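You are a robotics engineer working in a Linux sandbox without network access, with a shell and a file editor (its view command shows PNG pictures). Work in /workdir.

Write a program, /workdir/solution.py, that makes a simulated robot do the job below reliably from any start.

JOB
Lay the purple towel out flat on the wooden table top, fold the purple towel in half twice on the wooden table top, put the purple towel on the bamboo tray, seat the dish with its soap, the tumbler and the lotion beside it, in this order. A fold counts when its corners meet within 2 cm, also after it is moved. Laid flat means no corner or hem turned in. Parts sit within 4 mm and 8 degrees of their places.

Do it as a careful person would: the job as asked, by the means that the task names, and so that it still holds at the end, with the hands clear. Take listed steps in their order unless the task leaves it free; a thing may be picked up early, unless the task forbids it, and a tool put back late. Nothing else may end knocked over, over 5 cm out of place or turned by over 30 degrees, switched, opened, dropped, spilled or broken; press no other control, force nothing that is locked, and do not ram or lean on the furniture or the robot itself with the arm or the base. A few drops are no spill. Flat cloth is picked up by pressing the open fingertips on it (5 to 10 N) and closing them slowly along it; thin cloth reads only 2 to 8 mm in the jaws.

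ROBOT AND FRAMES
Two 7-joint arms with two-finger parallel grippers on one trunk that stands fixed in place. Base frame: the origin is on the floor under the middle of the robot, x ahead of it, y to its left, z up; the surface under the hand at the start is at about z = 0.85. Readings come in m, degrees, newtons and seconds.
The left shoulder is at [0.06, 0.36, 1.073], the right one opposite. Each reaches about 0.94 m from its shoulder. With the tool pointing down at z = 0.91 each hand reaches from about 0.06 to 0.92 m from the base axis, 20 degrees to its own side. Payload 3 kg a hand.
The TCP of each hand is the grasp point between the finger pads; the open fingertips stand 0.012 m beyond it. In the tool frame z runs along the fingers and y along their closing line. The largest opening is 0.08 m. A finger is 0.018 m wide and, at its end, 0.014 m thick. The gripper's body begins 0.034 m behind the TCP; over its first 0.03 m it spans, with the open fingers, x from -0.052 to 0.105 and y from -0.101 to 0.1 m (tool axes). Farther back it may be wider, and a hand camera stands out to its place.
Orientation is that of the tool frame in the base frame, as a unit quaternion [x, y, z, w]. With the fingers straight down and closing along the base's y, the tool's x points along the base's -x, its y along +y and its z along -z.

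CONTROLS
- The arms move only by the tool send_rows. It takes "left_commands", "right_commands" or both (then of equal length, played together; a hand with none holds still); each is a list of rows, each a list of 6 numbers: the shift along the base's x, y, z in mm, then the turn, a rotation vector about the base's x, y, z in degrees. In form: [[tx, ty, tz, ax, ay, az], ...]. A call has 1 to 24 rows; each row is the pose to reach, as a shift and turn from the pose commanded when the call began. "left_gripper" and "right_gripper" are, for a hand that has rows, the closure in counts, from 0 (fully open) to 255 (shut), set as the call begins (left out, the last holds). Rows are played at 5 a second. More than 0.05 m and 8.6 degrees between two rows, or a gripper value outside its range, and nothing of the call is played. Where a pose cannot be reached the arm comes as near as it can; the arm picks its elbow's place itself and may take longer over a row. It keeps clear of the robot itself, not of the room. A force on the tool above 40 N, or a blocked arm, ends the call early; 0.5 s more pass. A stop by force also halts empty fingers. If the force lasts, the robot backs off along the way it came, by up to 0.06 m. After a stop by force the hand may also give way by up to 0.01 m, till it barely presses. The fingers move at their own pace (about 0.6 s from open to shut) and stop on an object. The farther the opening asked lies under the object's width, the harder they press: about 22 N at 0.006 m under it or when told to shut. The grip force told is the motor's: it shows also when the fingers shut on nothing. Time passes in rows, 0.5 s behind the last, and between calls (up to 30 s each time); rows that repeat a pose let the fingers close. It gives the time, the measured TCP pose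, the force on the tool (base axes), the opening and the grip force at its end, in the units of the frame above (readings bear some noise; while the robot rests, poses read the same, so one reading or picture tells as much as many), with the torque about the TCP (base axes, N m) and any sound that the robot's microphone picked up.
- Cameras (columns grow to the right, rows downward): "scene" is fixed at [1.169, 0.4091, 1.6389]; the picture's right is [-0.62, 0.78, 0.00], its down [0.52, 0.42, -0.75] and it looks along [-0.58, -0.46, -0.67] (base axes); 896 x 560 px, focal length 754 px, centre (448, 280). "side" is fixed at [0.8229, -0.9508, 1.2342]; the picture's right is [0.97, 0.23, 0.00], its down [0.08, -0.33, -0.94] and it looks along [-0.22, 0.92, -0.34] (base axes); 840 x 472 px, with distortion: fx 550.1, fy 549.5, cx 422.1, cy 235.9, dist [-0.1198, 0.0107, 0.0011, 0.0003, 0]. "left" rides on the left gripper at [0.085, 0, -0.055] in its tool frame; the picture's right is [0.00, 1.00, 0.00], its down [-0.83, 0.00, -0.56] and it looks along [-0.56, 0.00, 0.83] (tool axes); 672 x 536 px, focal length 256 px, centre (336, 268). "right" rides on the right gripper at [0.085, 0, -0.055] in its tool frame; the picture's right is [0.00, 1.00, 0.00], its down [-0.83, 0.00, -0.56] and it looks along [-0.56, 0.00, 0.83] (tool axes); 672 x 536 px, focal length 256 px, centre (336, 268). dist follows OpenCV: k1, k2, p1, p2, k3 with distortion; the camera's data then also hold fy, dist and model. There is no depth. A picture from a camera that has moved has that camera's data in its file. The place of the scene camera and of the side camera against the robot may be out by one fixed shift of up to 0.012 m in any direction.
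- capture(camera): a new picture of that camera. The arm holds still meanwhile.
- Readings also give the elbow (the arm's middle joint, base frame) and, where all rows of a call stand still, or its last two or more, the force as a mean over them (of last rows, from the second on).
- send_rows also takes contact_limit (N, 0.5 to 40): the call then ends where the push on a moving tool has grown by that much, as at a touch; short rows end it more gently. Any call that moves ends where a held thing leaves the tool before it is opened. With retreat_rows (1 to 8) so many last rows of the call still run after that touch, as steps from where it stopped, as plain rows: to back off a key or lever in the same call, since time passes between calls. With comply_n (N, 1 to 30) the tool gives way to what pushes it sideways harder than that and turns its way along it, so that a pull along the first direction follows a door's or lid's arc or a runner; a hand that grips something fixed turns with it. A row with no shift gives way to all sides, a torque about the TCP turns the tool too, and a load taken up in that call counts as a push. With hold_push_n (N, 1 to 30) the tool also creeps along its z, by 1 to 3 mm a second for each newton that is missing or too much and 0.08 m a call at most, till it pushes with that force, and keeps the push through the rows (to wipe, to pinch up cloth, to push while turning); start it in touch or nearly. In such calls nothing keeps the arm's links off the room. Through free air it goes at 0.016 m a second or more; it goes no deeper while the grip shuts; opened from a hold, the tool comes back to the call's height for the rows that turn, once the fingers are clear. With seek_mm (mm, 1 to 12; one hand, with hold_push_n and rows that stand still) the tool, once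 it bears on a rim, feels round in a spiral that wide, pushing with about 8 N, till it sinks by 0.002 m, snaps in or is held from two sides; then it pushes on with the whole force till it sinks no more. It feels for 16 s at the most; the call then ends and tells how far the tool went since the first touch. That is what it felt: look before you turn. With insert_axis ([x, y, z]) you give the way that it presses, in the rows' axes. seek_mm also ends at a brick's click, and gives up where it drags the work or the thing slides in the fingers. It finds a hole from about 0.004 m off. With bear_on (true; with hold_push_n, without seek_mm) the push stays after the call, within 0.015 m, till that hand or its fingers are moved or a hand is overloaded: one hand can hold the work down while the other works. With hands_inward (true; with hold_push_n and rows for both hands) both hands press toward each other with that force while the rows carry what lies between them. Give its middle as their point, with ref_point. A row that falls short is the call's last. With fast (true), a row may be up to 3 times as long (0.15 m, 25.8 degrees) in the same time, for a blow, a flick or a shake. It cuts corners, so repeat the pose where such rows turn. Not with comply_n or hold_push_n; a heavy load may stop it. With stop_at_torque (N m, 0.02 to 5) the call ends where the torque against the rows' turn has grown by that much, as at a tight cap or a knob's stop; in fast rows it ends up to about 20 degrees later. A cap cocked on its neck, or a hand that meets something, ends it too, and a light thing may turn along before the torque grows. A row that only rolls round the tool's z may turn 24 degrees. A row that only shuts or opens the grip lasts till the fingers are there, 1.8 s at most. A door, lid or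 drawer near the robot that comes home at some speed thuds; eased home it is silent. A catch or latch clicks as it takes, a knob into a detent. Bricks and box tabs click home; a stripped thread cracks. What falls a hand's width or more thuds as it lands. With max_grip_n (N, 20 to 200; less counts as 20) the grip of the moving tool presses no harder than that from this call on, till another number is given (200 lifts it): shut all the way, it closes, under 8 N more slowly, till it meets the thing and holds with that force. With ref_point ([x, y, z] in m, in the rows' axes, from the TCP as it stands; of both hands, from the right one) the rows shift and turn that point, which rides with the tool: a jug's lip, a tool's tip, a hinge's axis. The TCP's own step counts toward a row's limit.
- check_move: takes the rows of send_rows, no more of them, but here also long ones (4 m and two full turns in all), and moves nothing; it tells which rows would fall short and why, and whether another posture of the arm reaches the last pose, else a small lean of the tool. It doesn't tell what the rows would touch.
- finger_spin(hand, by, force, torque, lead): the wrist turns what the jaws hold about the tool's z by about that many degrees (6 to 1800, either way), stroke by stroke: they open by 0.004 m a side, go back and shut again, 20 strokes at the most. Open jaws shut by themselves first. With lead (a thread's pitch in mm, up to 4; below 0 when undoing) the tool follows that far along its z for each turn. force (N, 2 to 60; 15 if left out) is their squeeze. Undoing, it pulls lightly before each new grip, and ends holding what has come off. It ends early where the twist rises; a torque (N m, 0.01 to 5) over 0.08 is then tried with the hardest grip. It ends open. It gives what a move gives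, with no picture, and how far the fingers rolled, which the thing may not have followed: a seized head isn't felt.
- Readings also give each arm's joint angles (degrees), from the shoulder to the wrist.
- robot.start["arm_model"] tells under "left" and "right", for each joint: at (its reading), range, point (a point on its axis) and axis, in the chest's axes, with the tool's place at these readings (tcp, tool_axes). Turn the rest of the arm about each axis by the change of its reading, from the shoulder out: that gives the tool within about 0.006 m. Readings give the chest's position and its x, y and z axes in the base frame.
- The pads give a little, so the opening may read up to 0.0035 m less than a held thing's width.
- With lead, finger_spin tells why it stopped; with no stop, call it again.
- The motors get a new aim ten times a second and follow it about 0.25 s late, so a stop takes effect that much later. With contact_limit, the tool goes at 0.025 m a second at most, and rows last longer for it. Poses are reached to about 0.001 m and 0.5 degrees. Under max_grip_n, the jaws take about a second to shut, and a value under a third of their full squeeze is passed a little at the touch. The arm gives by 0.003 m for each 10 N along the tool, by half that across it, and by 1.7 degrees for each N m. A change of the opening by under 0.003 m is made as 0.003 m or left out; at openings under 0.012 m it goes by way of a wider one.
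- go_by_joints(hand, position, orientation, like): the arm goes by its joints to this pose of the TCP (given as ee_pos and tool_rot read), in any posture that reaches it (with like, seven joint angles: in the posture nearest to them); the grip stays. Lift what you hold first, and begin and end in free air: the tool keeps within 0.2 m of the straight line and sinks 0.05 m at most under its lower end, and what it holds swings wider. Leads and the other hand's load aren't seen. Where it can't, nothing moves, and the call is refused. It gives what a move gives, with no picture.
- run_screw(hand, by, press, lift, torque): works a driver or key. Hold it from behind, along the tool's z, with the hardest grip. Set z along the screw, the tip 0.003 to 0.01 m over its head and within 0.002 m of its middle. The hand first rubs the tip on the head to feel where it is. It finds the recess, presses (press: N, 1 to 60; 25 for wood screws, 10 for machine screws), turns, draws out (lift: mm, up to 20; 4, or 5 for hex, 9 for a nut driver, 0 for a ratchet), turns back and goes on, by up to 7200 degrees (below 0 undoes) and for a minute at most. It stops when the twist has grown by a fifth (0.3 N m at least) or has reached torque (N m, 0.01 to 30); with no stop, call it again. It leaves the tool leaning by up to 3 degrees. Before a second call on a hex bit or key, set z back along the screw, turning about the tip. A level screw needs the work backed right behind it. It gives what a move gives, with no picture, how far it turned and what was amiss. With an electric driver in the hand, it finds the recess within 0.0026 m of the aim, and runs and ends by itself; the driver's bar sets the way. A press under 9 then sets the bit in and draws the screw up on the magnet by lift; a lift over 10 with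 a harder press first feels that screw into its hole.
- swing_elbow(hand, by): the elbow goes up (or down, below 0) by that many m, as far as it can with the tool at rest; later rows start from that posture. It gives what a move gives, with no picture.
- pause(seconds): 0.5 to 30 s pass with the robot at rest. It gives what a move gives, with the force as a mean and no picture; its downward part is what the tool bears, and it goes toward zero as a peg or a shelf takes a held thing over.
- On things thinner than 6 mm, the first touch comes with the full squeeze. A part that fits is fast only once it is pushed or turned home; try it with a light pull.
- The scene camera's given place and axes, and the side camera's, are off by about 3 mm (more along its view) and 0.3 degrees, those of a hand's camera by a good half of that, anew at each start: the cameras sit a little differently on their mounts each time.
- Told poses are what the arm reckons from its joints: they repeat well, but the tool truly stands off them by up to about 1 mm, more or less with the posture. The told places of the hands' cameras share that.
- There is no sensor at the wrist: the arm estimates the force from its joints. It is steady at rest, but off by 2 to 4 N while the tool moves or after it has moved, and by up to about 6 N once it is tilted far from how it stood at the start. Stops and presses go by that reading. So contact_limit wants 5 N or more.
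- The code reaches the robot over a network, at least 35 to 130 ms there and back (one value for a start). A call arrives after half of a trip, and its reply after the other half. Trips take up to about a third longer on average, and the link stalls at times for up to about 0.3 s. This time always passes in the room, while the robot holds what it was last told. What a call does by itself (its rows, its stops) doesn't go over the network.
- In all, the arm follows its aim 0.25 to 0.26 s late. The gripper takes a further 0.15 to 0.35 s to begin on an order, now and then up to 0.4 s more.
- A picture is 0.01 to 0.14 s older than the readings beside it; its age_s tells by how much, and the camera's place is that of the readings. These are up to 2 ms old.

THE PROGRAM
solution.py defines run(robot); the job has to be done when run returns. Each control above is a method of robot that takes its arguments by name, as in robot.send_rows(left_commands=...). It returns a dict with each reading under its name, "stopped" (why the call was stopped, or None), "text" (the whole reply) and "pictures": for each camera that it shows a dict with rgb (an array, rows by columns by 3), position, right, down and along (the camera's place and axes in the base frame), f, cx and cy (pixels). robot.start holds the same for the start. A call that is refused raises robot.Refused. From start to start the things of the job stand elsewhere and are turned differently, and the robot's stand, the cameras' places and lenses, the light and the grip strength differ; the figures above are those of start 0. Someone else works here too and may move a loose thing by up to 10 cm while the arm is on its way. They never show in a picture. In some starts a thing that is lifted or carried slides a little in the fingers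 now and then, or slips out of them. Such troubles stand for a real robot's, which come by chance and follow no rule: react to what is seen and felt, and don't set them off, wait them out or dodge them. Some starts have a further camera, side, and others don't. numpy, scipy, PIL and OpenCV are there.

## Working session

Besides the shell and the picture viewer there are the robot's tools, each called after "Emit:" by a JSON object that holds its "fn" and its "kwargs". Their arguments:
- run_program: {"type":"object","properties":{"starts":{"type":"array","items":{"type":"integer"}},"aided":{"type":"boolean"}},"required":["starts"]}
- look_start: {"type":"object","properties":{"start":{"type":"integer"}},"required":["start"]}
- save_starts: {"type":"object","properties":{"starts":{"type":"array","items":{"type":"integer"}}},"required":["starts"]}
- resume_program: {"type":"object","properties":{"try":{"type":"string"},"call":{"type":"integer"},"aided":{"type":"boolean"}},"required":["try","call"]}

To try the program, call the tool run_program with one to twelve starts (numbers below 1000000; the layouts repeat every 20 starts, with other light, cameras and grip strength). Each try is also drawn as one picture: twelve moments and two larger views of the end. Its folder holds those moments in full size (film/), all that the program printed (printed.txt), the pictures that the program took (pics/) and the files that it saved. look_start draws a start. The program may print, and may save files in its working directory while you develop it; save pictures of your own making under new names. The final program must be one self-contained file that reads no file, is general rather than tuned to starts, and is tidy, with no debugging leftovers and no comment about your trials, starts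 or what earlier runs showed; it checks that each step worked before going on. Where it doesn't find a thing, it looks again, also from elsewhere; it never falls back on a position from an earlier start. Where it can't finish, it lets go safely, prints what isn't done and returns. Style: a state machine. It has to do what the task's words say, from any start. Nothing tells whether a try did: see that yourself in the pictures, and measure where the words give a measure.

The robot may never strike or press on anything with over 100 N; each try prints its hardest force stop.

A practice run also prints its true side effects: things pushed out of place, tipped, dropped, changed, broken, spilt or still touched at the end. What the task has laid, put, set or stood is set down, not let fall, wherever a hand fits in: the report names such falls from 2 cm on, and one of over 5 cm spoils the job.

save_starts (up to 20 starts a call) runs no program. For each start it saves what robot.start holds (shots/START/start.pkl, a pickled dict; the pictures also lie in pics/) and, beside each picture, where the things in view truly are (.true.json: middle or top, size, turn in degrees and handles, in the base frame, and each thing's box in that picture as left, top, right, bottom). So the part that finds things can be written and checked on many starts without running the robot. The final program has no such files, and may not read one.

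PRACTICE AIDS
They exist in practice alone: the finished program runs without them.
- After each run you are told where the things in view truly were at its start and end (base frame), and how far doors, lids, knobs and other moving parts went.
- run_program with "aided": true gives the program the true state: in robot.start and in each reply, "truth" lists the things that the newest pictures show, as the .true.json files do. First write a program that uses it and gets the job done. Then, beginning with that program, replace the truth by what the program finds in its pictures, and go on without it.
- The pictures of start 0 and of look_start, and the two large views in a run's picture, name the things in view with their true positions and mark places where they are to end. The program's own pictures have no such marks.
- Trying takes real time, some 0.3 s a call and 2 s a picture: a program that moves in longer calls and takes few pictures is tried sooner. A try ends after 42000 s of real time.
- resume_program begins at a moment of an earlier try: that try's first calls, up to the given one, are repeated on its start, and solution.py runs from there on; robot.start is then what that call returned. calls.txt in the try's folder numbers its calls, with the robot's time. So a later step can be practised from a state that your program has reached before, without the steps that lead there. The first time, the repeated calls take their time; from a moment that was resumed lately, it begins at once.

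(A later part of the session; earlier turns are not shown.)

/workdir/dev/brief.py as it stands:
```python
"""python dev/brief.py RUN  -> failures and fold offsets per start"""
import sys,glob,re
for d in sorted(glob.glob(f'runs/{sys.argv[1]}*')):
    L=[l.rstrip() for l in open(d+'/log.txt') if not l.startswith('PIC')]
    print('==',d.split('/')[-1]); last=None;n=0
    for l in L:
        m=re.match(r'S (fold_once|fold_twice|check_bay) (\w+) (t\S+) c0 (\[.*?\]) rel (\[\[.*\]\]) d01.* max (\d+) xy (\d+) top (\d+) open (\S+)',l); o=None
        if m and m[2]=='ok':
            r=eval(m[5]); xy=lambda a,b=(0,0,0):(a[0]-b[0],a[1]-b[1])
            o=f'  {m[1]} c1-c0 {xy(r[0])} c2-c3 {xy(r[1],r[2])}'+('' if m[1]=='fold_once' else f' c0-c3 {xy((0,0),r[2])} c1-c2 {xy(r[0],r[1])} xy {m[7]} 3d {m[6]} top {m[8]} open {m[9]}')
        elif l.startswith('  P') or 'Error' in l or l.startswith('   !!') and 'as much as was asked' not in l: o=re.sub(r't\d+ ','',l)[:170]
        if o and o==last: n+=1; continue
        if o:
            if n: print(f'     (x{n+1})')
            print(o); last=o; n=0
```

Emit:
{"fn": "run_program", "kwargs": {"starts": [120,121,122,123,125,126,127,130,132,134,137,138], "aided": true}}

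```text
start 120: the program ran to its end; ended at 240 s after 164 calls; force stops 0; side effects: none; picture: runs/033_start120/film.png
truly, at the start (base frame, m): purple towel middle [0.654, 0.28, 0.862], its own corners [[0.699, 0.144, 0.853], [0.707, 0.143, 0.871], [0.661, 0.422, 0.877], [0.587, 0.414, 0.853]], 31% lying open; wooden table top top [0.935, -0.3, 0.85], turned -90.0 degrees; bamboo tray top [0.815, -0.317, 0.856], turned -90.0 degrees; ribbed soap dish middle [0.608, -0.259, 0.864], turned 1.0 degrees; guest soap middle [0.611, -0.363, 0.867], turned -54.0 degrees; teal tumbler middle [0.613, -0.445, 0.894], turned -89.0 degrees; guest lotion bottle middle [0.591, -0.506, 0.894], turned -99.0 degrees; guest goods tray middle [0.611, -0.371, 0.854], turned -89.0 degrees; bamboo guest tray middle [0.815, -0.37, 0.863], turned -90.0 degrees
truly, at the end (base frame, m): purple towel middle [0.818, -0.318, 0.873], its own corners [[0.725, -0.382, 0.869], [0.727, -0.372, 0.877], [0.721, -0.374, 0.865], [0.738, -0.381, 0.864]], 26% lying open; wooden table top top [0.935, -0.3, 0.85], turned -90.0 degrees; bamboo tray top [0.815, -0.316, 0.856], turned -90.0 degrees; ribbed soap dish middle [0.749, -0.477, 0.865], turned 90.0 degrees; guest soap middle [0.749, -0.476, 0.877], turned -90.0 degrees; teal tumbler middle [0.834, -0.479, 0.895], turned -89.0 degrees; guest lotion bottle middle [0.903, -0.477, 0.895], turned -100.0 degrees; bamboo guest tray middle [0.815, -0.37, 0.863], turned -90.0 degrees; guest goods tray middle [0.611, -0.371, 0.854], turned -89.0 degrees; tablet dish middle [0.88, 0.335, 0.857], turned 90.0 degrees; foundation brush middle [0.96, 0.157, 0.857], turned 87.0 degrees; powder brush middle [1.0, 0.157,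 0.86], turned 94.0 degrees; water jug middle [0.867, 0.5, 0.915], turned 180.0 degrees; nail lamp start button middle [1.117, -0.551, 0.958], slid to -0.0 (shut 0.0, open 0.003); nail lamp middle [1.15, -0.515, 0.903], turned -90.0 degrees; battery charger middle [1.145, -0.315, 0.869], turned -90.0 degrees
truly, parts that move: nail lamp start button slides from 0 (shut) to 3 (open) mm: -0 at the start, -0 to -0 on the way, -0 at the end; tweezers leg turns from 6 (shut) to 0 (open) degrees: -0 at the start, -0 to -0 on the way, -0 at the end; battery tester button slides from 0 (shut) to 3 (open) mm: -0 at the start, -0 to -0 on the way, -0 at the end; toothbrush button slides from 0 (shut) to 3 (open) mm: -0 at the start, -0 to -0 on the way, -0 at the end; brush washer start button slides from 0 (shut) to 3 (open) mm: -0 at the start, -0 to -0 on the way, -0 at the end

start 121: the program ran to its end; ended at 250 s after 165 calls; force stops 0; side effects: none; picture: runs/033_start121/film.png
truly, at the start (base frame, m): purple towel middle [0.501, 0.351, 0.862], its own corners [[0.514, 0.209, 0.853], [0.521, 0.206, 0.871], [0.54, 0.488, 0.878], [0.466, 0.497, 0.853]], 31% lying open; wooden table top top [0.835, -0.15, 0.85], turned -90.0 degrees; bamboo tray top [0.715, -0.167, 0.856], turned -90.0 degrees; ribbed soap dish middle [0.516, -0.127, 0.864], turned -2.0 degrees; guest soap middle [0.513, -0.23, 0.867], turned -57.0 degrees; teal tumbler middle [0.51, -0.312, 0.894], turned -92.0 degrees; guest lotion bottle middle [0.507, -0.378, 0.894], turned -92.0 degrees; bamboo guest tray middle [0.715, -0.22, 0.863], turned -90.0 degrees; guest goods tray middle [0.512, -0.238, 0.854], turned -92.0 degrees; worn brush head middle [0.948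, 0.15, 1.043], turned -90.0 degrees; foundation brush middle [0.86, 0.307, 0.857], turned 87.0 degrees; pink tablet middle [0.78, 0.464, 0.857], turned 90.0 degrees; orange tablet middle [0.759, 0.485, 0.857], turned 90.0 degrees; toothbrush button middle [0.935, 0.15, 0.95], slid to -0.0 (shut 0.0, open 0.003); tablet dish middle [0.78, 0.485, 0.857], turned 90.0 degrees; powder brush middle [0.9, 0.307, 0.86], turned 94.0 degrees
truly, at the end (base frame, m): purple towel middle [0.718, -0.168, 0.87], its own corners [[0.622, -0.229, 0.866], [0.621, -0.22, 0.871], [0.633, -0.237, 0.861], [0.645, -0.247, 0.864]], 27% lying open; wooden table top top [0.835, -0.15, 0.85], turned -90.0 degrees; bamboo tray top [0.715, -0.166, 0.856], turned -90.0 degrees; ribbed soap dish middle [0.647, -0.328, 0.865], turned -90.0 degrees; guest soap middle [0.647, -0.327, 0.877], turned -90.0 degrees; teal tumbler middle [0.734, -0.328, 0.895], turned -91.0 degrees; guest lotion bottle middle [0.803, -0.328, 0.895], turned -92.0 degrees; bamboo guest tray middle [0.715, -0.22, 0.863], turned -90.0 degrees; guest goods tray middle [0.512, -0.238, 0.854], turned -92.0 degrees; orange tablet middle [0.759, 0.485, 0.857], turned 90.0 degrees; pink tablet middle [0.78, 0.464, 0.857], turned 90.0 degrees; tablet dish middle [0.78, 0.485, 0.857], turned 90.0 degrees; white tablet middle [0.78, 0.506, 0.857], turned 90.0 degrees; yellow tablet middle [0.801, 0.485, 0.857], turned 90.0 degrees; foundation brush middle [0.86, 0.307, 0.857], turned 87.0 degrees; nail lamp start button middle [1.017, -0.401, 0.958], slid to -0.0 (shut 0.0, open 0.003)
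truly, parts that move: toothbrush button slides from 0 (shut) to 3 (open) mm: -0 at the start, -0 to -0 on the way, -0 at the end; nail lamp start button slides from 0 (shut) to 3 (open) mm: -0 at the start, -0 to -0 on the way, -0 at the end; tweezers leg turns from 6 (shut) to 0 (open) degrees: -0 at the start, -0 to -0 on the way, -0 at the end; battery tester button slides from 0 (shut) to 3 (open) mm: -0 at the start, -0 to -0 on the way, -0 at the end

start 122: the program ran to its end; ended at 234 s after 158 calls; force stops 0; side effects: none; picture: runs/033_start122/film.png
truly, at the start (base frame, m): purple towel middle [0.507, 0.228, 0.862], its own corners [[0.495, 0.086, 0.853], [0.501, 0.082, 0.871], [0.57, 0.357, 0.877], [0.498, 0.378, 0.853]], 31% lying open; wooden table top top [0.785, -0.3, 0.85], turned -90.0 degrees; bamboo tray top [0.665, -0.317, 0.856], turned -90.0 degrees; ribbed soap dish middle [0.46, -0.248, 0.864], turned 1.0 degrees; guest soap middle [0.462, -0.352, 0.867], turned -54.0 degrees; teal tumbler middle [0.446, -0.441, 0.894], turned 179.0 degrees; guest lotion bottle middle [0.464, -0.5, 0.894], turned -89.0 degrees; guest goods tray middle [0.462, -0.36, 0.854], turned -89.0 degrees; worn brush head middle [0.898, 0.0, 1.043], turned -90.0 degrees; foundation brush middle [0.81, 0.157, 0.857], turned 87.0 degrees; pink tablet middle [0.73, 0.314, 0.857], turned 90.0 degrees; bamboo guest tray middle [0.665, -0.37, 0.863], turned -90.0 degrees; orange tablet middle [0.709, 0.335, 0.857], turned 90.0 degrees; tablet dish middle [0.73, 0.335, 0.857], turned 90.0 degrees; toothbrush button middle [0.885, 0.0, 0.95], slid to -0.0 (shut 0.0, open 0.003); yellow tablet middle [0.751, 0.335, 0.857], turned 90.0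 degrees
truly, at the end (base frame, m): purple towel middle [0.668, -0.311, 0.869], its own corners [[0.577, -0.378, 0.87], [0.572, -0.365, 0.874], [0.586, -0.383, 0.86], [0.591, -0.392, 0.863]], 28% lying open; wooden table top top [0.785, -0.3, 0.85], turned -90.0 degrees; bamboo tray top [0.665, -0.316, 0.856], turned -90.0 degrees; ribbed soap dish middle [0.597, -0.477, 0.865], turned 90.0 degrees; guest soap middle [0.598, -0.477, 0.877], turned -90.0 degrees; teal tumbler middle [0.684, -0.477, 0.895], turned 179.0 degrees; guest lotion bottle middle [0.752, -0.478, 0.895], turned -89.0 degrees; bamboo guest tray middle [0.665, -0.37, 0.863], turned -90.0 degrees; orange tablet middle [0.709, 0.335, 0.857], turned 90.0 degrees; pink tablet middle [0.73, 0.314, 0.857], turned 90.0 degrees; tablet dish middle [0.73, 0.335, 0.857], turned 90.0 degrees; white tablet middle [0.73, 0.356, 0.857], turned 90.0 degrees; yellow tablet middle [0.751, 0.335, 0.857], turned 90.0 degrees; guest goods tray middle [0.462, -0.36, 0.854], turned -89.0 degrees; foundation brush middle [0.81, 0.157, 0.857], turned 87.0 degrees; powder brush middle [0.85, 0.157, 0.86], turned 94.0 degrees
truly, parts that move: toothbrush button slides from 0 (shut) to 3 (open) mm: -0 at the start, -0 to -0 on the way, -0 at the end; nail lamp start button slides from 0 (shut) to 3 (open) mm: -0 at the start, -0 to -0 on the way, -0 at the end; tweezers leg turns from 6 (shut) to 0 (open) degrees: -0 at the start, -0 to -0 on the way, -0 at the end

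start 123: the program ran to its end; ended at 268 s after 180 calls; force stops 0; side effects: none; picture: runs/033_start123/film.png
truly, at the start (base frame, m): purple towel middle [0.565, 0.33, 0.862], its own corners [[0.61, 0.194, 0.853], [0.617, 0.193, 0.871], [0.572, 0.473, 0.877], [0.498, 0.464, 0.853]], 31% lying open; wooden table top top [0.835, -0.2, 0.85], turned -90.0 degrees; bamboo tray top [0.715, -0.216, 0.856], turned -90.0 degrees; ribbed soap dish middle [0.519, -0.174, 0.864], turned -2.0 degrees; guest soap middle [0.515, -0.278, 0.867], turned -57.0 degrees; teal tumbler middle [0.512, -0.36, 0.894], turned -92.0 degrees; guest lotion bottle middle [0.51, -0.426, 0.894], turned -92.0 degrees; guest goods tray middle [0.515, -0.286, 0.854], turned -92.0 degrees; worn brush head middle [0.948, 0.1, 1.043], turned -90.0 degrees; toothbrush button middle [0.935, 0.1, 0.95], slid to -0.0 (shut 0.0, open 0.003); foundation brush middle [0.86, 0.257, 0.857], turned 87.0 degrees; bamboo guest tray middle [0.715, -0.27, 0.863], turned -90.0 degrees; pink tablet middle [0.78, 0.414, 0.857], turned 90.0 degrees; orange tablet middle [0.759, 0.435, 0.857], turned 90.0 degrees; powder brush middle [0.9, 0.257, 0.86], turned 94.0 degrees; electric toothbrush middle [0.95, 0.1, 0.925], turned -90.0 degrees
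truly, at the end (base frame, m): purple towel middle [0.72, -0.214, 0.87], its own corners [[0.631, -0.279, 0.872], [0.627, -0.266, 0.877], [0.634, -0.282, 0.86], [0.641, -0.293, 0.864]], 27% lying open; wooden table top top [0.835, -0.2, 0.85], turned -90.0 degrees; bamboo tray top [0.715, -0.216, 0.856], turned -90.0 degrees; ribbed soap dish middle [0.646, -0.377, 0.865], turned -90.0 degrees; guest soap middle [0.646, -0.377, 0.877], turned -90.0 degrees; teal tumbler middle [0.734, -0.378, 0.895], turned -92.0 degrees; guest lotion bottle middle [0.802, -0.378, 0.895], turned -92.0 degrees; bamboo guest tray middle [0.715, -0.27, 0.863], turned -90.0 degrees; guest goods tray middle [0.515, -0.286, 0.854], turned -92.0 degrees; orange tablet middle [0.759, 0.435, 0.857], turned 90.0 degrees; pink tablet middle [0.78, 0.414, 0.857], turned 90.0 degrees; tablet dish middle [0.78, 0.435, 0.857], turned 90.0 degrees; white tablet middle [0.78, 0.456, 0.857], turned 90.0 degrees; foundation brush middle [0.86, 0.257, 0.857], turned 87.0 degrees; nail lamp start button middle [1.017, -0.451, 0.958], slid to -0.0 (shut 0.0, open 0.003); water jug middle [0.767, 0.6, 0.915], turned -180.0 degrees
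truly, parts that move: toothbrush button slides from 0 (shut) to 3 (open) mm: -0 at the start, -0 to -0 on the way, -0 at the end; nail lamp start button slides from 0 (shut) to 3 (open) mm: -0 at the start, -0 to -0 on the way, -0 at the end; tweezers leg turns from 6 (shut) to 0 (open) degrees: -0 at the start, -0 to -0 on the way, -0 at the end

start 125: the program ran to its end; ended at 254 s after 178 calls; force stops 0; side effects: none; picture: runs/033_start125/film.png
truly, at the start (base frame, m): purple towel middle [0.672, 0.428, 0.862], its own corners [[0.669, 0.285, 0.853], [0.676, 0.282, 0.871], [0.726, 0.561, 0.878], [0.654, 0.577, 0.853]], 31% lying open; wooden table top top [0.885, -0.1, 0.85], turned -90.0 degrees; bamboo tray top [0.765, -0.116, 0.856], turned -90.0 degrees; ribbed soap dish middle [0.546, -0.081, 0.864], turned 4.0 degrees; guest soap middle [0.554, -0.185, 0.867], turned -51.0 degrees; teal tumbler middle [0.561, -0.267, 0.894], turned -86.0 degrees; guest lotion bottle middle [0.566, -0.332, 0.894], turned -86.0 degrees; guest goods tray middle [0.555, -0.193, 0.854], turned -86.0 degrees; bamboo guest tray middle [0.765, -0.17, 0.863], turned -90.0 degrees
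truly, at the end (base frame, m): purple towel middle [0.766, -0.115, 0.872], its own corners [[0.856, -0.056, 0.872], [0.852, -0.064, 0.878], [0.849, -0.055, 0.86], [0.847, -0.044, 0.864]], 26% lying open; wooden table top top [0.885, -0.1, 0.85], turned -90.0 degrees; bamboo tray top [0.765, -0.116, 0.856], turned -90.0 degrees; ribbed soap dish middle [0.697, -0.278, 0.865], turned 90.0 degrees; guest soap middle [0.696, -0.278, 0.877], turned -90.0 degrees; teal tumbler middle [0.784, -0.278, 0.895], turned -86.0 degrees; guest lotion bottle middle [0.852, -0.278, 0.895], turned -86.0 degrees; bamboo guest tray middle [0.765, -0.17, 0.863], turned -90.0 degrees; guest goods tray middle [0.555, -0.193, 0.854], turned -86.0 degrees; orange tablet middle [0.809, 0.535, 0.857], turned 90.0 degrees; pink tablet middle [0.83, 0.514, 0.857], turned 90.0 degrees; tablet dish middle [0.83, 0.535, 0.857], turned 90.0 degrees; white tablet middle [0.83, 0.556, 0.857], turned 90.0 degrees; yellow tablet middle [0.851, 0.535, 0.857], turned 90.0 degrees; foundation brush middle [0.91, 0.357, 0.857], turned 87.0 degrees; nail lamp start button middle [1.067, -0.351, 0.958], slid to -0.0 (shut 0.0, open 0.003)
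truly, parts that move: nail lamp start button slides from 0 (shut) to 3 (open) mm: -0 at the start, -0 to -0 on the way, -0 at the end; tweezers leg turns from 6 (shut) to 0 (open) degrees: -0 at the start, -0 to -0 on the way, -0 at the end; battery tester button slides from 0 (shut) to 3 (open) mm: -0 at the start, -0 to -0 on the way, -0 at the end; toothbrush button slides from 0 (shut) to 3 (open) mm: -0 at the start, -0 to -0 on the way, -0 at the end

start 126: the program ran to its end; ended at 347 s after 257 calls; force stops 0; side effects: none; picture: runs/033_start126/film.png
truly, at the start (base frame, m): purple towel middle [0.517, 0.452, 0.862], its own corners [[0.512, 0.309, 0.853], [0.519, 0.306, 0.871], [0.573, 0.584, 0.878], [0.5, 0.601, 0.853]], 30% lying open; wooden table top top [0.785, -0.15, 0.85], turned -90.0 degrees; bamboo tray top [0.665, -0.166, 0.856], turned -90.0 degrees; ribbed soap dish middle [0.47, -0.107, 0.864], turned -5.0 degrees; guest soap middle [0.462, -0.211, 0.867], turned -60.0 degrees; teal tumbler middle [0.456, -0.293, 0.894], turned -95.0 degrees; guest lotion bottle middle [0.45, -0.358, 0.894], turned -95.0 degrees; bamboo guest tray middle [0.665, -0.22, 0.863], turned -90.0 degrees; guest goods tray middle [0.461, -0.219, 0.854], turned -95.0 degrees; foundation brush middle [0.81, 0.307, 0.857], turned 87.0 degrees; pink tablet middle [0.73, 0.464, 0.857], turned 90.0 degrees; orange tablet middle [0.709, 0.485, 0.857], turned 90.0 degrees; tablet dish middle [0.73, 0.485, 0.857], turned 90.0 degrees; worn brush head middle [0.898, 0.15, 1.043], turned -90.0 degrees; yellow tablet middle [0.751, 0.485, 0.857], turned 90.0 degrees; white tablet middle [0.73, 0.506, 0.857], turned 90.0 degrees
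truly, at the end (base frame, m): purple towel middle [0.667, -0.166, 0.868], its own corners [[0.581, -0.25, 0.868], [0.58, -0.231, 0.877], [0.583, -0.23, 0.859], [0.587, -0.238, 0.865]], 27% lying open; wooden table top top [0.785, -0.15, 0.85], turned -90.0 degrees; bamboo tray top [0.665, -0.166, 0.856], turned -90.0 degrees; ribbed soap dish middle [0.597, -0.328, 0.865], turned -91.0 degrees; guest soap middle [0.597, -0.327, 0.877], turned -90.0 degrees; teal tumbler middle [0.684, -0.328, 0.895], turned -94.0 degrees; guest lotion bottle middle [0.753, -0.328, 0.895], turned -94.0 degrees; bamboo guest tray middle [0.665, -0.22, 0.863], turned -90.0 degrees; orange tablet middle [0.709, 0.485, 0.857], turned 90.0 degrees; pink tablet middle [0.73, 0.464, 0.857], turned 90.0 degrees; tablet dish middle [0.73, 0.485, 0.857], turned 90.0 degrees; white tablet middle [0.73, 0.506, 0.857], turned 90.0 degrees; yellow tablet middle [0.751, 0.485, 0.857], turned 90.0 degrees; guest goods tray middle [0.461, -0.219, 0.854], turned -95.0 degrees; foundation brush middle [0.81, 0.307, 0.857], turned 87.0 degrees; powder brush middle [0.85, 0.307, 0.86], turned 94.0 degrees
truly, parts that move: nail lamp start button slides from 0 (shut) to 3 (open) mm: -0 at the start, -0 to -0 on the way, -0 at the end; tweezers leg turns from 6 (shut) to 0 (open) degrees: -0 at the start, -0 to -0 on the way, -0 at the end; toothbrush button slides from 0 (shut) to 3 (open) mm: -0 at the start, -0 to -0 on the way, -0 at the end

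start 127: the program ran to its end; ended at 261 s after 170 calls; force stops 0; side effects: none; picture: runs/033_start127/film.png
truly, at the start (base frame, m): purple towel middle [0.584, 0.321, 0.862], its own corners [[0.658, 0.198, 0.853], [0.665, 0.198, 0.871], [0.56, 0.461, 0.877], [0.49, 0.437, 0.853]], 31% lying open; wooden table top top [0.835, -0.25, 0.85], turned -90.0 degrees; bamboo tray top [0.715, -0.267, 0.856], turned -90.0 degrees; ribbed soap dish middle [0.494, -0.233, 0.864], turned 3.0 degrees; guest soap middle [0.501, -0.337, 0.867], turned -52.0 degrees; teal tumbler middle [0.505, -0.419, 0.894], turned -87.0 degrees; guest lotion bottle middle [0.509, -0.485, 0.894], turned -87.0 degrees; worn brush head middle [0.948, 0.05, 1.043], turned -90.0 degrees; guest goods tray middle [0.501, -0.345, 0.854], turned -87.0 degrees; toothbrush button middle [0.935, 0.05, 0.95], slid to -0.0 (shut 0.0, open 0.003); bamboo guest tray middle [0.715, -0.32, 0.863], turned -90.0 degrees; foundation brush middle [0.86, 0.207, 0.857], turned 87.0 degrees; pink tablet middle [0.78, 0.364, 0.857], turned 90.0 degrees; powder brush middle [0.9, 0.207, 0.86], turned 94.0 degrees; electric toothbrush middle [0.95, 0.05, 0.925], turned -90.0 degrees; orange tablet middle [0.759, 0.385, 0.857], turned 90.0 degrees
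truly, at the end (base frame, m): purple towel middle [0.717, -0.261, 0.87], its own corners [[0.631, -0.339, 0.87], [0.632, -0.32, 0.878], [0.627, -0.326, 0.861], [0.629, -0.326, 0.867]], 27% lying open; wooden table top top [0.835, -0.25, 0.85], turned -90.0 degrees; bamboo tray top [0.715, -0.266, 0.856], turned -90.0 degrees; ribbed soap dish middle [0.646, -0.427, 0.865], turned 90.0 degrees; guest soap middle [0.646, -0.427, 0.877], turned -90.0 degrees; teal tumbler middle [0.734, -0.428, 0.895], turned -86.0 degrees; guest lotion bottle middle [0.803, -0.427, 0.895], turned -86.0 degrees; bamboo guest tray middle [0.715, -0.32, 0.863], turned -90.0 degrees; guest goods tray middle [0.501, -0.345, 0.854], turned -87.0 degrees; tablet dish middle [0.78, 0.385, 0.857], turned 90.0 degrees; foundation brush middle [0.86, 0.207, 0.857], turned 87.0 degrees; powder brush middle [0.9, 0.207, 0.86], turned 94.0 degrees; water jug middle [0.767, 0.55, 0.915], turned 180.0 degrees; nail lamp start button middle [1.017, -0.501, 0.958], slid to -0.0 (shut 0.0, open 0.003); nail lamp middle [1.05, -0.465, 0.903], turned -90.0 degrees; battery charger middle [1.045, -0.265, 0.869], turned -90.0 degrees
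truly, parts that move: toothbrush button slides from 0 (shut) to 3 (open) mm: -0 at the start, -0 to -0 on the way, -0 at the end; nail lamp start button slides from 0 (shut) to 3 (open) mm: -0 at the start, -0 to -0 on the way, -0 at the end; tweezers leg turns from 6 (shut) to 0 (open) degrees: -0 at the start, -0 to -0 on the way, -0 at the end; brush washer start button slides from 0 (shut) to 3 (open) mm: -0 at the start, -0 to -0 on the way, -0 at the end; battery tester button slides from 0 (shut) to 3 (open) mm: -0 at the start, -0 to -0 on the way, -0 at the end

start 130: the program ran to its end; ended at 286 s after 195 calls; force stops 0; side effects: none; picture: runs/033_start130/film.png
truly, at the start (base frame, m): purple towel middle [0.566, 0.369, 0.862], its own corners [[0.611, 0.233, 0.853], [0.618, 0.232, 0.871], [0.573, 0.511, 0.878], [0.499, 0.503, 0.853]], 31% lying open; wooden table top top [0.835, -0.2, 0.85], turned -90.0 degrees; bamboo tray top [0.715, -0.217, 0.856], turned -90.0 degrees; ribbed soap dish middle [0.512, -0.154, 0.864], turned -3.0 degrees; guest soap middle [0.506, -0.257, 0.867], turned -58.0 degrees; teal tumbler middle [0.501, -0.339, 0.894], turned -93.0 degrees; guest lotion bottle middle [0.497, -0.405, 0.894], turned -93.0 degrees; guest goods tray middle [0.505, -0.265, 0.854], turned -93.0 degrees; bamboo guest tray middle [0.715, -0.27, 0.863], turned -90.0 degrees; worn brush head middle [0.948, 0.1, 1.043], turned -90.0 degrees
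truly, at the end (base frame, m): purple towel middle [0.719, -0.217, 0.871], its own corners [[0.624, -0.28, 0.869], [0.623, -0.272, 0.873], [0.635, -0.285, 0.863], [0.646, -0.292, 0.865]], 27% lying open; wooden table top top [0.835, -0.2, 0.85], turned -90.0 degrees; bamboo tray top [0.715, -0.217, 0.856], turned -90.0 degrees; ribbed soap dish middle [0.648, -0.379, 0.868], turned -90.0 degrees; guest soap middle [0.651, -0.377, 0.88], turned -89.0 degrees; teal tumbler middle [0.734, -0.378, 0.895], turned -93.0 degrees; guest lotion bottle middle [0.803, -0.379, 0.895], turned -87.0 degrees; bamboo guest tray middle [0.715, -0.27, 0.863], turned -90.0 degrees; guest goods tray middle [0.505, -0.265, 0.854], turned -93.0 degrees; pink tablet middle [0.78, 0.414, 0.857], turned 90.0 degrees; tablet dish middle [0.78, 0.435, 0.857], turned 90.0 degrees; foundation brush middle [0.86, 0.257, 0.857], turned 87.0 degrees; nail lamp start button middle [1.017, -0.451, 0.958], slid to -0.0 (shut 0.0, open 0.003); water jug middle [0.767, 0.6, 0.915], turned 180.0 degrees; powder brush middle [0.9, 0.257, 0.86], turned 94.0 degrees; nail lamp middle [1.05, -0.415, 0.903], turned -90.0 degrees
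truly, parts that move: nail lamp start button slides from 0 (shut) to 3 (open) mm: -0 at the start, -0 to -0 on the way, -0 at the end; tweezers leg turns from 6 (shut) to 0 (open) degrees: -0 at the start, -0 to -0 on the way, -0 at the end; battery tester button slides from 0 (shut) to 3 (open) mm: -0 at the start, -0 to -0 on the way, -0 at the end; toothbrush button slides from 0 (shut) to 3 (open) mm: -0 at the start, -0 to -0 on the way, -0 at the end

start 132: the program ran to its end; ended at 242 s after 171 calls; force stops 0; side effects: none; picture: runs/033_start132/film.png
truly, at the start (base frame, m): purple towel middle [0.683, 0.444, 0.862], its own corners [[0.679, 0.301, 0.853], [0.686, 0.298, 0.871], [0.738, 0.576, 0.878], [0.665, 0.593, 0.853]], 31% lying open; wooden table top top [0.935, -0.1, 0.85], turned -90.0 degrees; bamboo tray top [0.815, -0.116, 0.856], turned -90.0 degrees; ribbed soap dish middle [0.617, -0.063, 0.864], turned -3.0 degrees; guest soap middle [0.611, -0.167, 0.867], turned -58.0 degrees; teal tumbler middle [0.607, -0.249, 0.894], turned -93.0 degrees; guest lotion bottle middle [0.603, -0.315, 0.894], turned -93.0 degrees; guest goods tray middle [0.611, -0.175, 0.854], turned -93.0 degrees; bamboo guest tray middle [0.815, -0.17, 0.863], turned -90.0 degrees
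truly, at the end (base frame, m): purple towel middle [0.817, -0.119, 0.87], its own corners [[0.91, -0.051, 0.869], [0.906, -0.064, 0.877], [0.912, -0.064, 0.862], [0.901, -0.053, 0.864]], 27% lying open; wooden table top top [0.935, -0.1, 0.85], turned -90.0 degrees; bamboo tray top [0.815, -0.116, 0.856], turned -90.0 degrees; ribbed soap dish middle [0.747, -0.278, 0.865], turned -90.0 degrees; guest soap middle [0.746, -0.277, 0.877], turned -90.0 degrees; teal tumbler middle [0.835, -0.278, 0.895], turned -93.0 degrees; guest lotion bottle middle [0.903, -0.277, 0.895], turned -93.0 degrees; bamboo guest tray middle [0.815, -0.17, 0.863], turned -90.0 degrees; guest goods tray middle [0.611, -0.175, 0.854], turned -93.0 degrees; orange tablet middle [0.859, 0.535, 0.857], turned 90.0 degrees; pink tablet middle [0.88, 0.514, 0.857], turned 90.0 degrees; tablet dish middle [0.88, 0.535, 0.857], turned 90.0 degrees; foundation brush middle [0.96, 0.357, 0.857], turned 87.0 degrees; powder brush middle [1.0, 0.357, 0.86], turned 94.0 degrees; water jug middle [0.867, 0.7, 0.915], turned -180.0 degrees; nail lamp start button middle [1.117, -0.351, 0.958], slid to -0.0 (shut 0.0, open 0.003)
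truly, parts that move: nail lamp start button slides from 0 (shut) to 3 (open) mm: -0 at the start, -0 to -0 on the way, -0 at the end; tweezers leg turns from 6 (shut) to 0 (open) degrees: -0 at the start, -0 to -0 on the way, -0 at the end; battery tester button slides from 0 (shut) to 3 (open) mm: -0 at the start, -0 to -0 on the way, -0 at the end; toothbrush button slides from 0 (shut) to 3 (open) mm: -0 at the start, -0 to -0 on the way, -0 at the end

start 134: the program ran to its end; ended at 233 s after 159 calls; force stops 0; side effects: none; picture: runs/033_start134/film.png
truly, at the start (base frame, m): purple towel middle [0.607, 0.227, 0.862], its own corners [[0.652, 0.091, 0.853], [0.659, 0.09, 0.871], [0.614, 0.369, 0.877], [0.54, 0.361, 0.853]], 31% lying open; wooden table top top [0.885, -0.25, 0.85], turned -90.0 degrees; bamboo tray top [0.765, -0.267, 0.856], turned -90.0 degrees; ribbed soap dish middle [0.545, -0.21, 0.864], turned 2.0 degrees; guest soap middle [0.549, -0.314, 0.867], turned -53.0 degrees; teal tumbler middle [0.552, -0.396, 0.894], turned -88.0 degrees; guest lotion bottle middle [0.554, -0.461, 0.894], turned -88.0 degrees; guest goods tray middle [0.549, -0.322, 0.854], turned -88.0 degrees; bamboo guest tray middle [0.765, -0.32, 0.863], turned -90.0 degrees; foundation brush middle [0.91, 0.207, 0.857], turned 87.0 degrees; pink tablet middle [0.83, 0.364, 0.857], turned 90.0 degrees; orange tablet middle [0.809, 0.385, 0.857], turned 90.0 degrees; worn brush head middle [0.998, 0.05, 1.043], turned -90.0 degrees; tablet dish middle [0.83, 0.385, 0.857], turned 90.0 degrees; toothbrush button middle [0.985, 0.05, 0.95], slid to -0.0 (shut 0.0, open 0.003); yellow tablet middle [0.851, 0.385, 0.857], turned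 90.0 degrees
truly, at the end (base frame, m): purple towel middle [0.765, -0.265, 0.868], its own corners [[0.676, -0.345, 0.868], [0.676, -0.325, 0.877], [0.674, -0.324, 0.861], [0.681, -0.332, 0.86]], 27% lying open; wooden table top top [0.885, -0.25, 0.85], turned -90.0 degrees; bamboo tray top [0.765, -0.266, 0.856], turned -90.0 degrees; ribbed soap dish middle [0.697, -0.427, 0.865], turned 90.0 degrees; guest soap middle [0.697, -0.428, 0.877], turned -90.0 degrees; teal tumbler middle [0.783, -0.427, 0.895], turned -87.0 degrees; guest lotion bottle middle [0.852, -0.428, 0.895], turned -88.0 degrees; bamboo guest tray middle [0.765, -0.32, 0.863], turned -90.0 degrees; guest goods tray middle [0.549, -0.322, 0.854], turned -88.0 degrees; tablet dish middle [0.83, 0.385, 0.857], turned 90.0 degrees; foundation brush middle [0.91, 0.207, 0.857], turned 87.0 degrees; powder brush middle [0.95, 0.207, 0.86], turned 94.0 degrees; water jug middle [0.817, 0.55, 0.915], turned 180.0 degrees; nail lamp start button middle [1.067, -0.501, 0.958], slid to -0.0 (shut 0.0, open 0.003); nail lamp middle [1.1, -0.465, 0.903], turned -90.0 degrees; battery charger middle [1.095, -0.265, 0.869], turned -90.0 degrees
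truly, parts that move: toothbrush button slides from 0 (shut) to 3 (open) mm: -0 at the start, -0 to -0 on the way, -0 at the end; nail lamp start button slides from 0 (shut) to 3 (open) mm: -0 at the start, -0 to -0 on the way, -0 at the end; tweezers leg turns from 6 (shut) to 0 (open) degrees: -0 at the start, -0 to -0 on the way, -0 at the end; battery tester button slides from 0 (shut) to 3 (open) mm: -0 at the start, -0 to -0 on the way, -0 at the end

start 137: the program ran to its end; ended at 123 s after 82 calls; force stops 0; side effects: none; picture: runs/033_start137/film.png
truly, at the start (base frame, m): purple towel middle [0.706, 0.242, 0.862], its own corners [[0.727, 0.101, 0.853], [0.734, 0.098, 0.871], [0.737, 0.381, 0.878], [0.663, 0.386, 0.853]], 31% lying open; wooden table top top [0.935, -0.25, 0.85], turned -90.0 degrees; bamboo tray top [0.815, -0.267, 0.856], turned -90.0 degrees; ribbed soap dish middle [0.62, -0.235, 0.864], turned -2.0 degrees; guest soap middle [0.617, -0.339, 0.867], turned -57.0 degrees; teal tumbler middle [0.614, -0.421, 0.894], turned -92.0 degrees; guest lotion bottle middle [0.611, -0.487, 0.894], turned -92.0 degrees; guest goods tray middle [0.616, -0.347, 0.854], turned -92.0 degrees; bamboo guest tray middle [0.815, -0.32, 0.863], turned -90.0 degrees; worn brush head middle [1.048, 0.05, 1.043], turned -90.0 degrees; foundation brush middle [0.96, 0.207, 0.857], turned 87.0 degrees; toothbrush button middle [1.035, 0.05, 0.95], slid to -0.0 (shut 0.0, open 0.003); pink tablet middle [0.88, 0.364, 0.857], turned 90.0 degrees; orange tablet middle [0.859, 0.385, 0.857], turned 90.0 degrees; new brush head middle [1.012, 0.0, 0.892], turned 90.0 degrees; tablet dish middle [0.88, 0.385, 0.857], turned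 90.0 degrees
truly, at the end (base frame, m): purple towel middle [0.607, -0.074, 0.871], its own corners [[0.547, -0.188, 0.853], [0.666, -0.097, 0.903], [0.627, 0.017, 0.853], [0.545, -0.005, 0.853]], 23% lying open; wooden table top top [0.935, -0.25, 0.85], turned -90.0 degrees; bamboo tray top [0.815, -0.267, 0.856], turned -90.0 degrees; ribbed soap dish middle [0.62, -0.235, 0.864], turned -2.0 degrees; guest soap middle [0.617, -0.339, 0.867], turned -57.0 degrees; teal tumbler middle [0.614, -0.421, 0.894], turned -92.0 degrees; guest lotion bottle middle [0.611, -0.487, 0.894], turned -92.0 degrees; guest goods tray middle [0.616, -0.347, 0.854], turned -92.0 degrees; bamboo guest tray middle [0.815, -0.32, 0.863], turned -90.0 degrees; worn brush head middle [1.048, 0.05, 1.043], turned -90.0 degrees; toothbrush button middle [1.035, 0.05, 0.95], slid to -0.0 (shut 0.0, open 0.003); new brush head middle [1.012, 0.0, 0.892], turned 90.0 degrees; electric toothbrush middle [1.05, 0.05, 0.925], turned -90.0 degrees; foundation brush middle [0.96, 0.207, 0.857], turned 87.0 degrees; powder brush middle [1.0, 0.207, 0.86], turned 94.0 degrees
truly, parts that move: toothbrush button slides from 0 (shut) to 3 (open) mm: -0 at the start, -0 to -0 on the way, -0 at the end; nail lamp start button slides from 0 (shut) to 3 (open) mm: -0 at the start, -0 to -0 on the way, -0 at the end; tweezers leg turns from 6 (shut) to 0 (open) degrees: -0 at the start, -0 to -0 on the way, -0 at the end; battery tester button slides from 0 (shut) to 3 (open) mm: -0 at the start, -0 to -0 on the way, -0 at the end

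start 138: the program ran to its end; ended at 251 s after 169 calls; force stops 0; side effects: none; picture: runs/033_start138/film.png
truly, at the start (base frame, m): purple towel middle [0.548, 0.47, 0.862], its own corners [[0.604, 0.338, 0.853], [0.611, 0.338, 0.871], [0.543, 0.613, 0.877], [0.471, 0.598, 0.853]], 31% lying open; wooden table top top [0.785, -0.1, 0.85], turned -90.0 degrees; bamboo tray top [0.665, -0.116, 0.856], turned -90.0 degrees; ribbed soap dish middle [0.459, -0.057, 0.864], turned -4.0 degrees; guest soap middle [0.453, -0.16, 0.867], turned -59.0 degrees; teal tumbler middle [0.447, -0.242, 0.894], turned -94.0 degrees; guest lotion bottle middle [0.443, -0.308, 0.894], turned -94.0 degrees; bamboo guest tray middle [0.665, -0.17, 0.863], turned -90.0 degrees; guest goods tray middle [0.452, -0.168, 0.854], turned -94.0 degrees; orange tablet middle [0.709, 0.535, 0.857], turned 90.0 degrees; pink tablet middle [0.73, 0.514, 0.857], turned 90.0 degrees; tablet dish middle [0.73, 0.535, 0.857], turned 90.0 degrees; foundation brush middle [0.81, 0.357, 0.857], turned 87.0 degrees; white tablet middle [0.73, 0.556, 0.857], turned 90.0 degrees; yellow tablet middle [0.751, 0.535, 0.857], turned 90.0 degrees; worn brush head middle [0.898, 0.2, 1.043], turned -90.0 degrees
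truly, at the end (base frame, m): purple towel middle [0.667, -0.115, 0.87], its own corners [[0.57, -0.178, 0.868], [0.573, -0.167, 0.874], [0.581, -0.183, 0.862], [0.592, -0.195, 0.864]], 27% lying open; wooden table top top [0.785, -0.1, 0.85], turned -90.0 degrees; bamboo tray top [0.665, -0.116, 0.856], turned -90.0 degrees; ribbed soap dish middle [0.597, -0.277, 0.865], turned -90.0 degrees; guest soap middle [0.596, -0.276, 0.877], turned -90.0 degrees; teal tumbler middle [0.684, -0.278, 0.895], turned -93.0 degrees; guest lotion bottle middle [0.753, -0.278, 0.895], turned -94.0 degrees; bamboo guest tray middle [0.665, -0.17, 0.863], turned -90.0 degrees; orange tablet middle [0.709, 0.535, 0.857], turned 90.0 degrees; pink tablet middle [0.73, 0.514, 0.857], turned 90.0 degrees; tablet dish middle [0.73, 0.535, 0.857], turned 90.0 degrees; white tablet middle [0.73, 0.556, 0.857], turned 90.0 degrees; yellow tablet middle [0.751, 0.535, 0.857], turned 90.0 degrees; guest goods tray middle [0.452, -0.168, 0.854], turned -94.0 degrees; foundation brush middle [0.81, 0.357, 0.857], turned 87.0 degrees; powder brush middle [0.85, 0.357, 0.86], turned 94.0 degrees
truly, parts that move: nail lamp start button slides from 0 (shut) to 3 (open) mm: -0 at the start, -0 to -0 on the way, -0 at the end; tweezers leg turns from 6 (shut) to 0 (open) degrees: -0 at the start, -0 to -0 on the way, -0 at the end; toothbrush button slides from 0 (shut) to 3 (open) mm: -0 at the start, -0 to -0 on the way, -0 at the end
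```

```bash
cd /workdir
python dev/brief.py 033 | cut -c1-150
```

```text
== 033_start120
  fold_once c1-c0 (-1, -4) c2-c3 (4, 6)
  fold_twice c1-c0 (-10, -2) c2-c3 (6, -5) c0-c3 (8, -6) c1-c2 (-8, -3) xy 10 3d 20 top 35 open 0.27
  check_bay c1-c0 (2, 10) c2-c3 (-17, 7) c0-c3 (-13, -1) c1-c2 (6, 2) xy 18 3d 19 top 53 open 0.26
  P Done.
== 033_start121
  fold_once c1-c0 (-1, -6) c2-c3 (3, 1)
  fold_twice c1-c0 (-9, 0) c2-c3 (1, -5) c0-c3 (4, -9) c1-c2 (-6, -4) xy 10 3d 19 top 33 open 0.27
  check_bay c1-c0 (-1, 9) c2-c3 (-12, 10) c0-c3 (-23, 18) c1-c2 (-12, 17) xy 36 3d 37 top 48 open 0.27
  P take_item: the tumbler is no longer there
  P Done.
== 033_start122
  fold_once c1-c0 (-2, -8) c2-c3 (-2, 5)
  fold_twice c1-c0 (-8, 1) c2-c3 (4, -1) c0-c3 (7, -1) c1-c2 (-5, 1) xy 8 3d 18 top 34 open 0.26
  check_bay c1-c0 (-5, 13) c2-c3 (-5, 9) c0-c3 (-14, 14) c1-c2 (-14, 18) xy 33 3d 35 top 53 open 0.28
  P Done.
== 033_start123
  fold_once c1-c0 (1, -5) c2-c3 (-8, 7)
  fold_twice c1-c0 (-9, -1) c2-c3 (5, 6) c0-c3 (6, 2) c1-c2 (-8, -5) xy 9 3d 20 top 34 open 0.27
  check_bay c1-c0 (-3, 13) c2-c3 (-7, 11) c0-c3 (-10, 14) c1-c2 (-6, 16) xy 30 3d 33 top 43 open 0.27
  P Done.
== 033_start125
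  fold_once c1-c0 (4, -3) c2-c3 (-1, 3)
  fold_twice c1-c0 (-14, -5) c2-c3 (2, 1) c0-c3 (16, 5) c1-c2 (0, -1) xy 17 3d 17 top 33 open 0.27
  check_bay c1-c0 (-4, -8) c2-c3 (3, -12) c0-c3 (9, -13) c1-c2 (2, -9) xy 22 3d 26 top 57 open 0.26
  P Done.
== 033_start126
   !!  ["left hand out of reach, approached as far as the arm can: row 8 (row 8: the arm would meet the robot's body; short by 0.015 m and 6.0 degrees
  P turn_over: a pose was out of reach
   !!  ["left hand out of reach, approached as far as the arm can: row 1 (row 1: the arm would meet the robot's body; short by 0.03 m and 0.0 degrees)
  fold_once c1-c0 (-3, -2) c2-c3 (3, 1)
  fold_twice c1-c0 (-11, 1) c2-c3 (-1, -2) c0-c3 (16, 0) c1-c2 (6, 3) xy 17 3d 19 top 35 open 0.26
  check_bay c1-c0 (-1, 19) c2-c3 (-4, 8) c0-c3 (-6, -12) c1-c2 (-3, -1) xy 20 3d 22 top 41 open 0.27
  P Done.
== 033_start127
  fold_once c1-c0 (8, -2) c2-c3 (-7, 6)
  fold_twice c1-c0 (-15, -4) c2-c3 (7, 5) c0-c3 (19, 10) c1-c2 (-3, 1) xy 21 3d 21 top 38 open 0.27
  check_bay c1-c0 (1, 19) c2-c3 (-2, 0) c0-c3 (2, -13) c1-c2 (5, 6) xy 19 3d 21 top 47 open 0.27
  P Done.
== 033_start130
  fold_once c1-c0 (-1, -5) c2-c3 (7, 3)
  fold_twice c1-c0 (-7, 2) c2-c3 (1, -8) c0-c3 (5, -13) c1-c2 (-3, -3) xy 14 3d 18 top 35 open 0.28
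  check_bay c1-c0 (-1, 8) c2-c3 (-11, 7) c0-c3 (-22, 12) c1-c2 (-12, 13) xy 30 3d 32 top 53 open 0.27
  P put_item: the lotion slipped out
  P Done.
== 033_start132
  fold_once c1-c0 (-5, -9) c2-c3 (0, 4)
  fold_twice c1-c0 (-8, 3) c2-c3 (4, -1) c0-c3 (9, -6) c1-c2 (-3, -2) xy 11 3d 17 top 37 open 0.26
  check_bay c1-c0 (-4, -13) c2-c3 (11, -11) c0-c3 (9, 2) c1-c2 (-6, 0) xy 16 3d 18 top 43 open 0.27
  P Done.
== 033_start134
  fold_once c1-c0 (-3, -5) c2-c3 (-4, 4)
  fold_twice c1-c0 (-12, 2) c2-c3 (4, 4) c0-c3 (14, -2) c1-c2 (-2, -4) xy 14 3d 19 top 36 open 0.26
  check_bay c1-c0 (0, 20) c2-c3 (-7, 8) c0-c3 (-5, -13) c1-c2 (2, -1) xy 21 3d 22 top 41 open 0.27
  P Done.
== 033_start137
  P spread_towel: the towel slipped out of a hand
   !!  ['right hand out of reach, approached as far as the arm can: row 8 (row 8: the arm would meet the other arm; short by 0.024 m and 2.0 degrees)'
  P spread_towel: a pose was out of reach
   !!  ['left hand out of reach, approached as far as the arm can: row 3 (row 3: the arm would meet the other arm; short by 0.012 m and 0.0 degrees)']
  P could not clear the hands: it found no way there; nothing moved
   !!  ['right hand out of reach, approached as far as the arm can: row 9 (row 9: the arm would meet the other arm; short by 0.022 m and 2.0 degrees)'
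  P spread_towel: a pose was out of reach
   !!  ['left hand out of reach, approached as far as the arm can: row 2 (row 2: the arm would meet the other arm; short by 0.018 m and 1.0 degrees)']
  P could not clear the hands: it found no way there; nothing moved
   !!  ['right hand out of reach, approached as far as the arm can: row 9 (row 9: the arm would meet the other arm; short by 0.021 m and 2.0 degrees)'
  P spread_towel: a pose was out of reach
   !!  ['left hand out of reach, approached as far as the arm can: row 2 (row 2: the arm would meet the other arm; short by 0.017 m and 0.0 degrees)']
  P could not clear the hands: it found no way there; nothing moved
   !!  ['right hand out of reach, approached as far as the arm can: row 9 (row 9: the arm would meet the other arm; short by 0.022 m and 2.0 degrees)'
  P spread_towel: a pose was out of reach
   !!  ['left hand out of reach, approached as far as the arm can: row 2 (row 2: the arm would meet the other arm; short by 0.02 m and 0.0 degrees)']
  P could not clear the hands: it found no way there; nothing moved
  P Not done: lay the towel flat, fold it once, fold it twice, put it on the tray, seat the dish, seat the soap, seat the tumbler, seat the lotion
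== 033_start138
  fold_once c1-c0 (2, -3) c2-c3 (1, 1)
  fold_twice c1-c0 (-13, 0) c2-c3 (1, -3) c0-c3 (8, -6) c1-c2 (-6, -3) xy 13 3d 19 top 32 open 0.27
  check_bay c1-c0 (3, 11) c2-c3 (-11, 12) c0-c3 (-22, 17) c1-c2 (-8, 16) xy 34 3d 35 top 45 open 0.27
  P Done.
```

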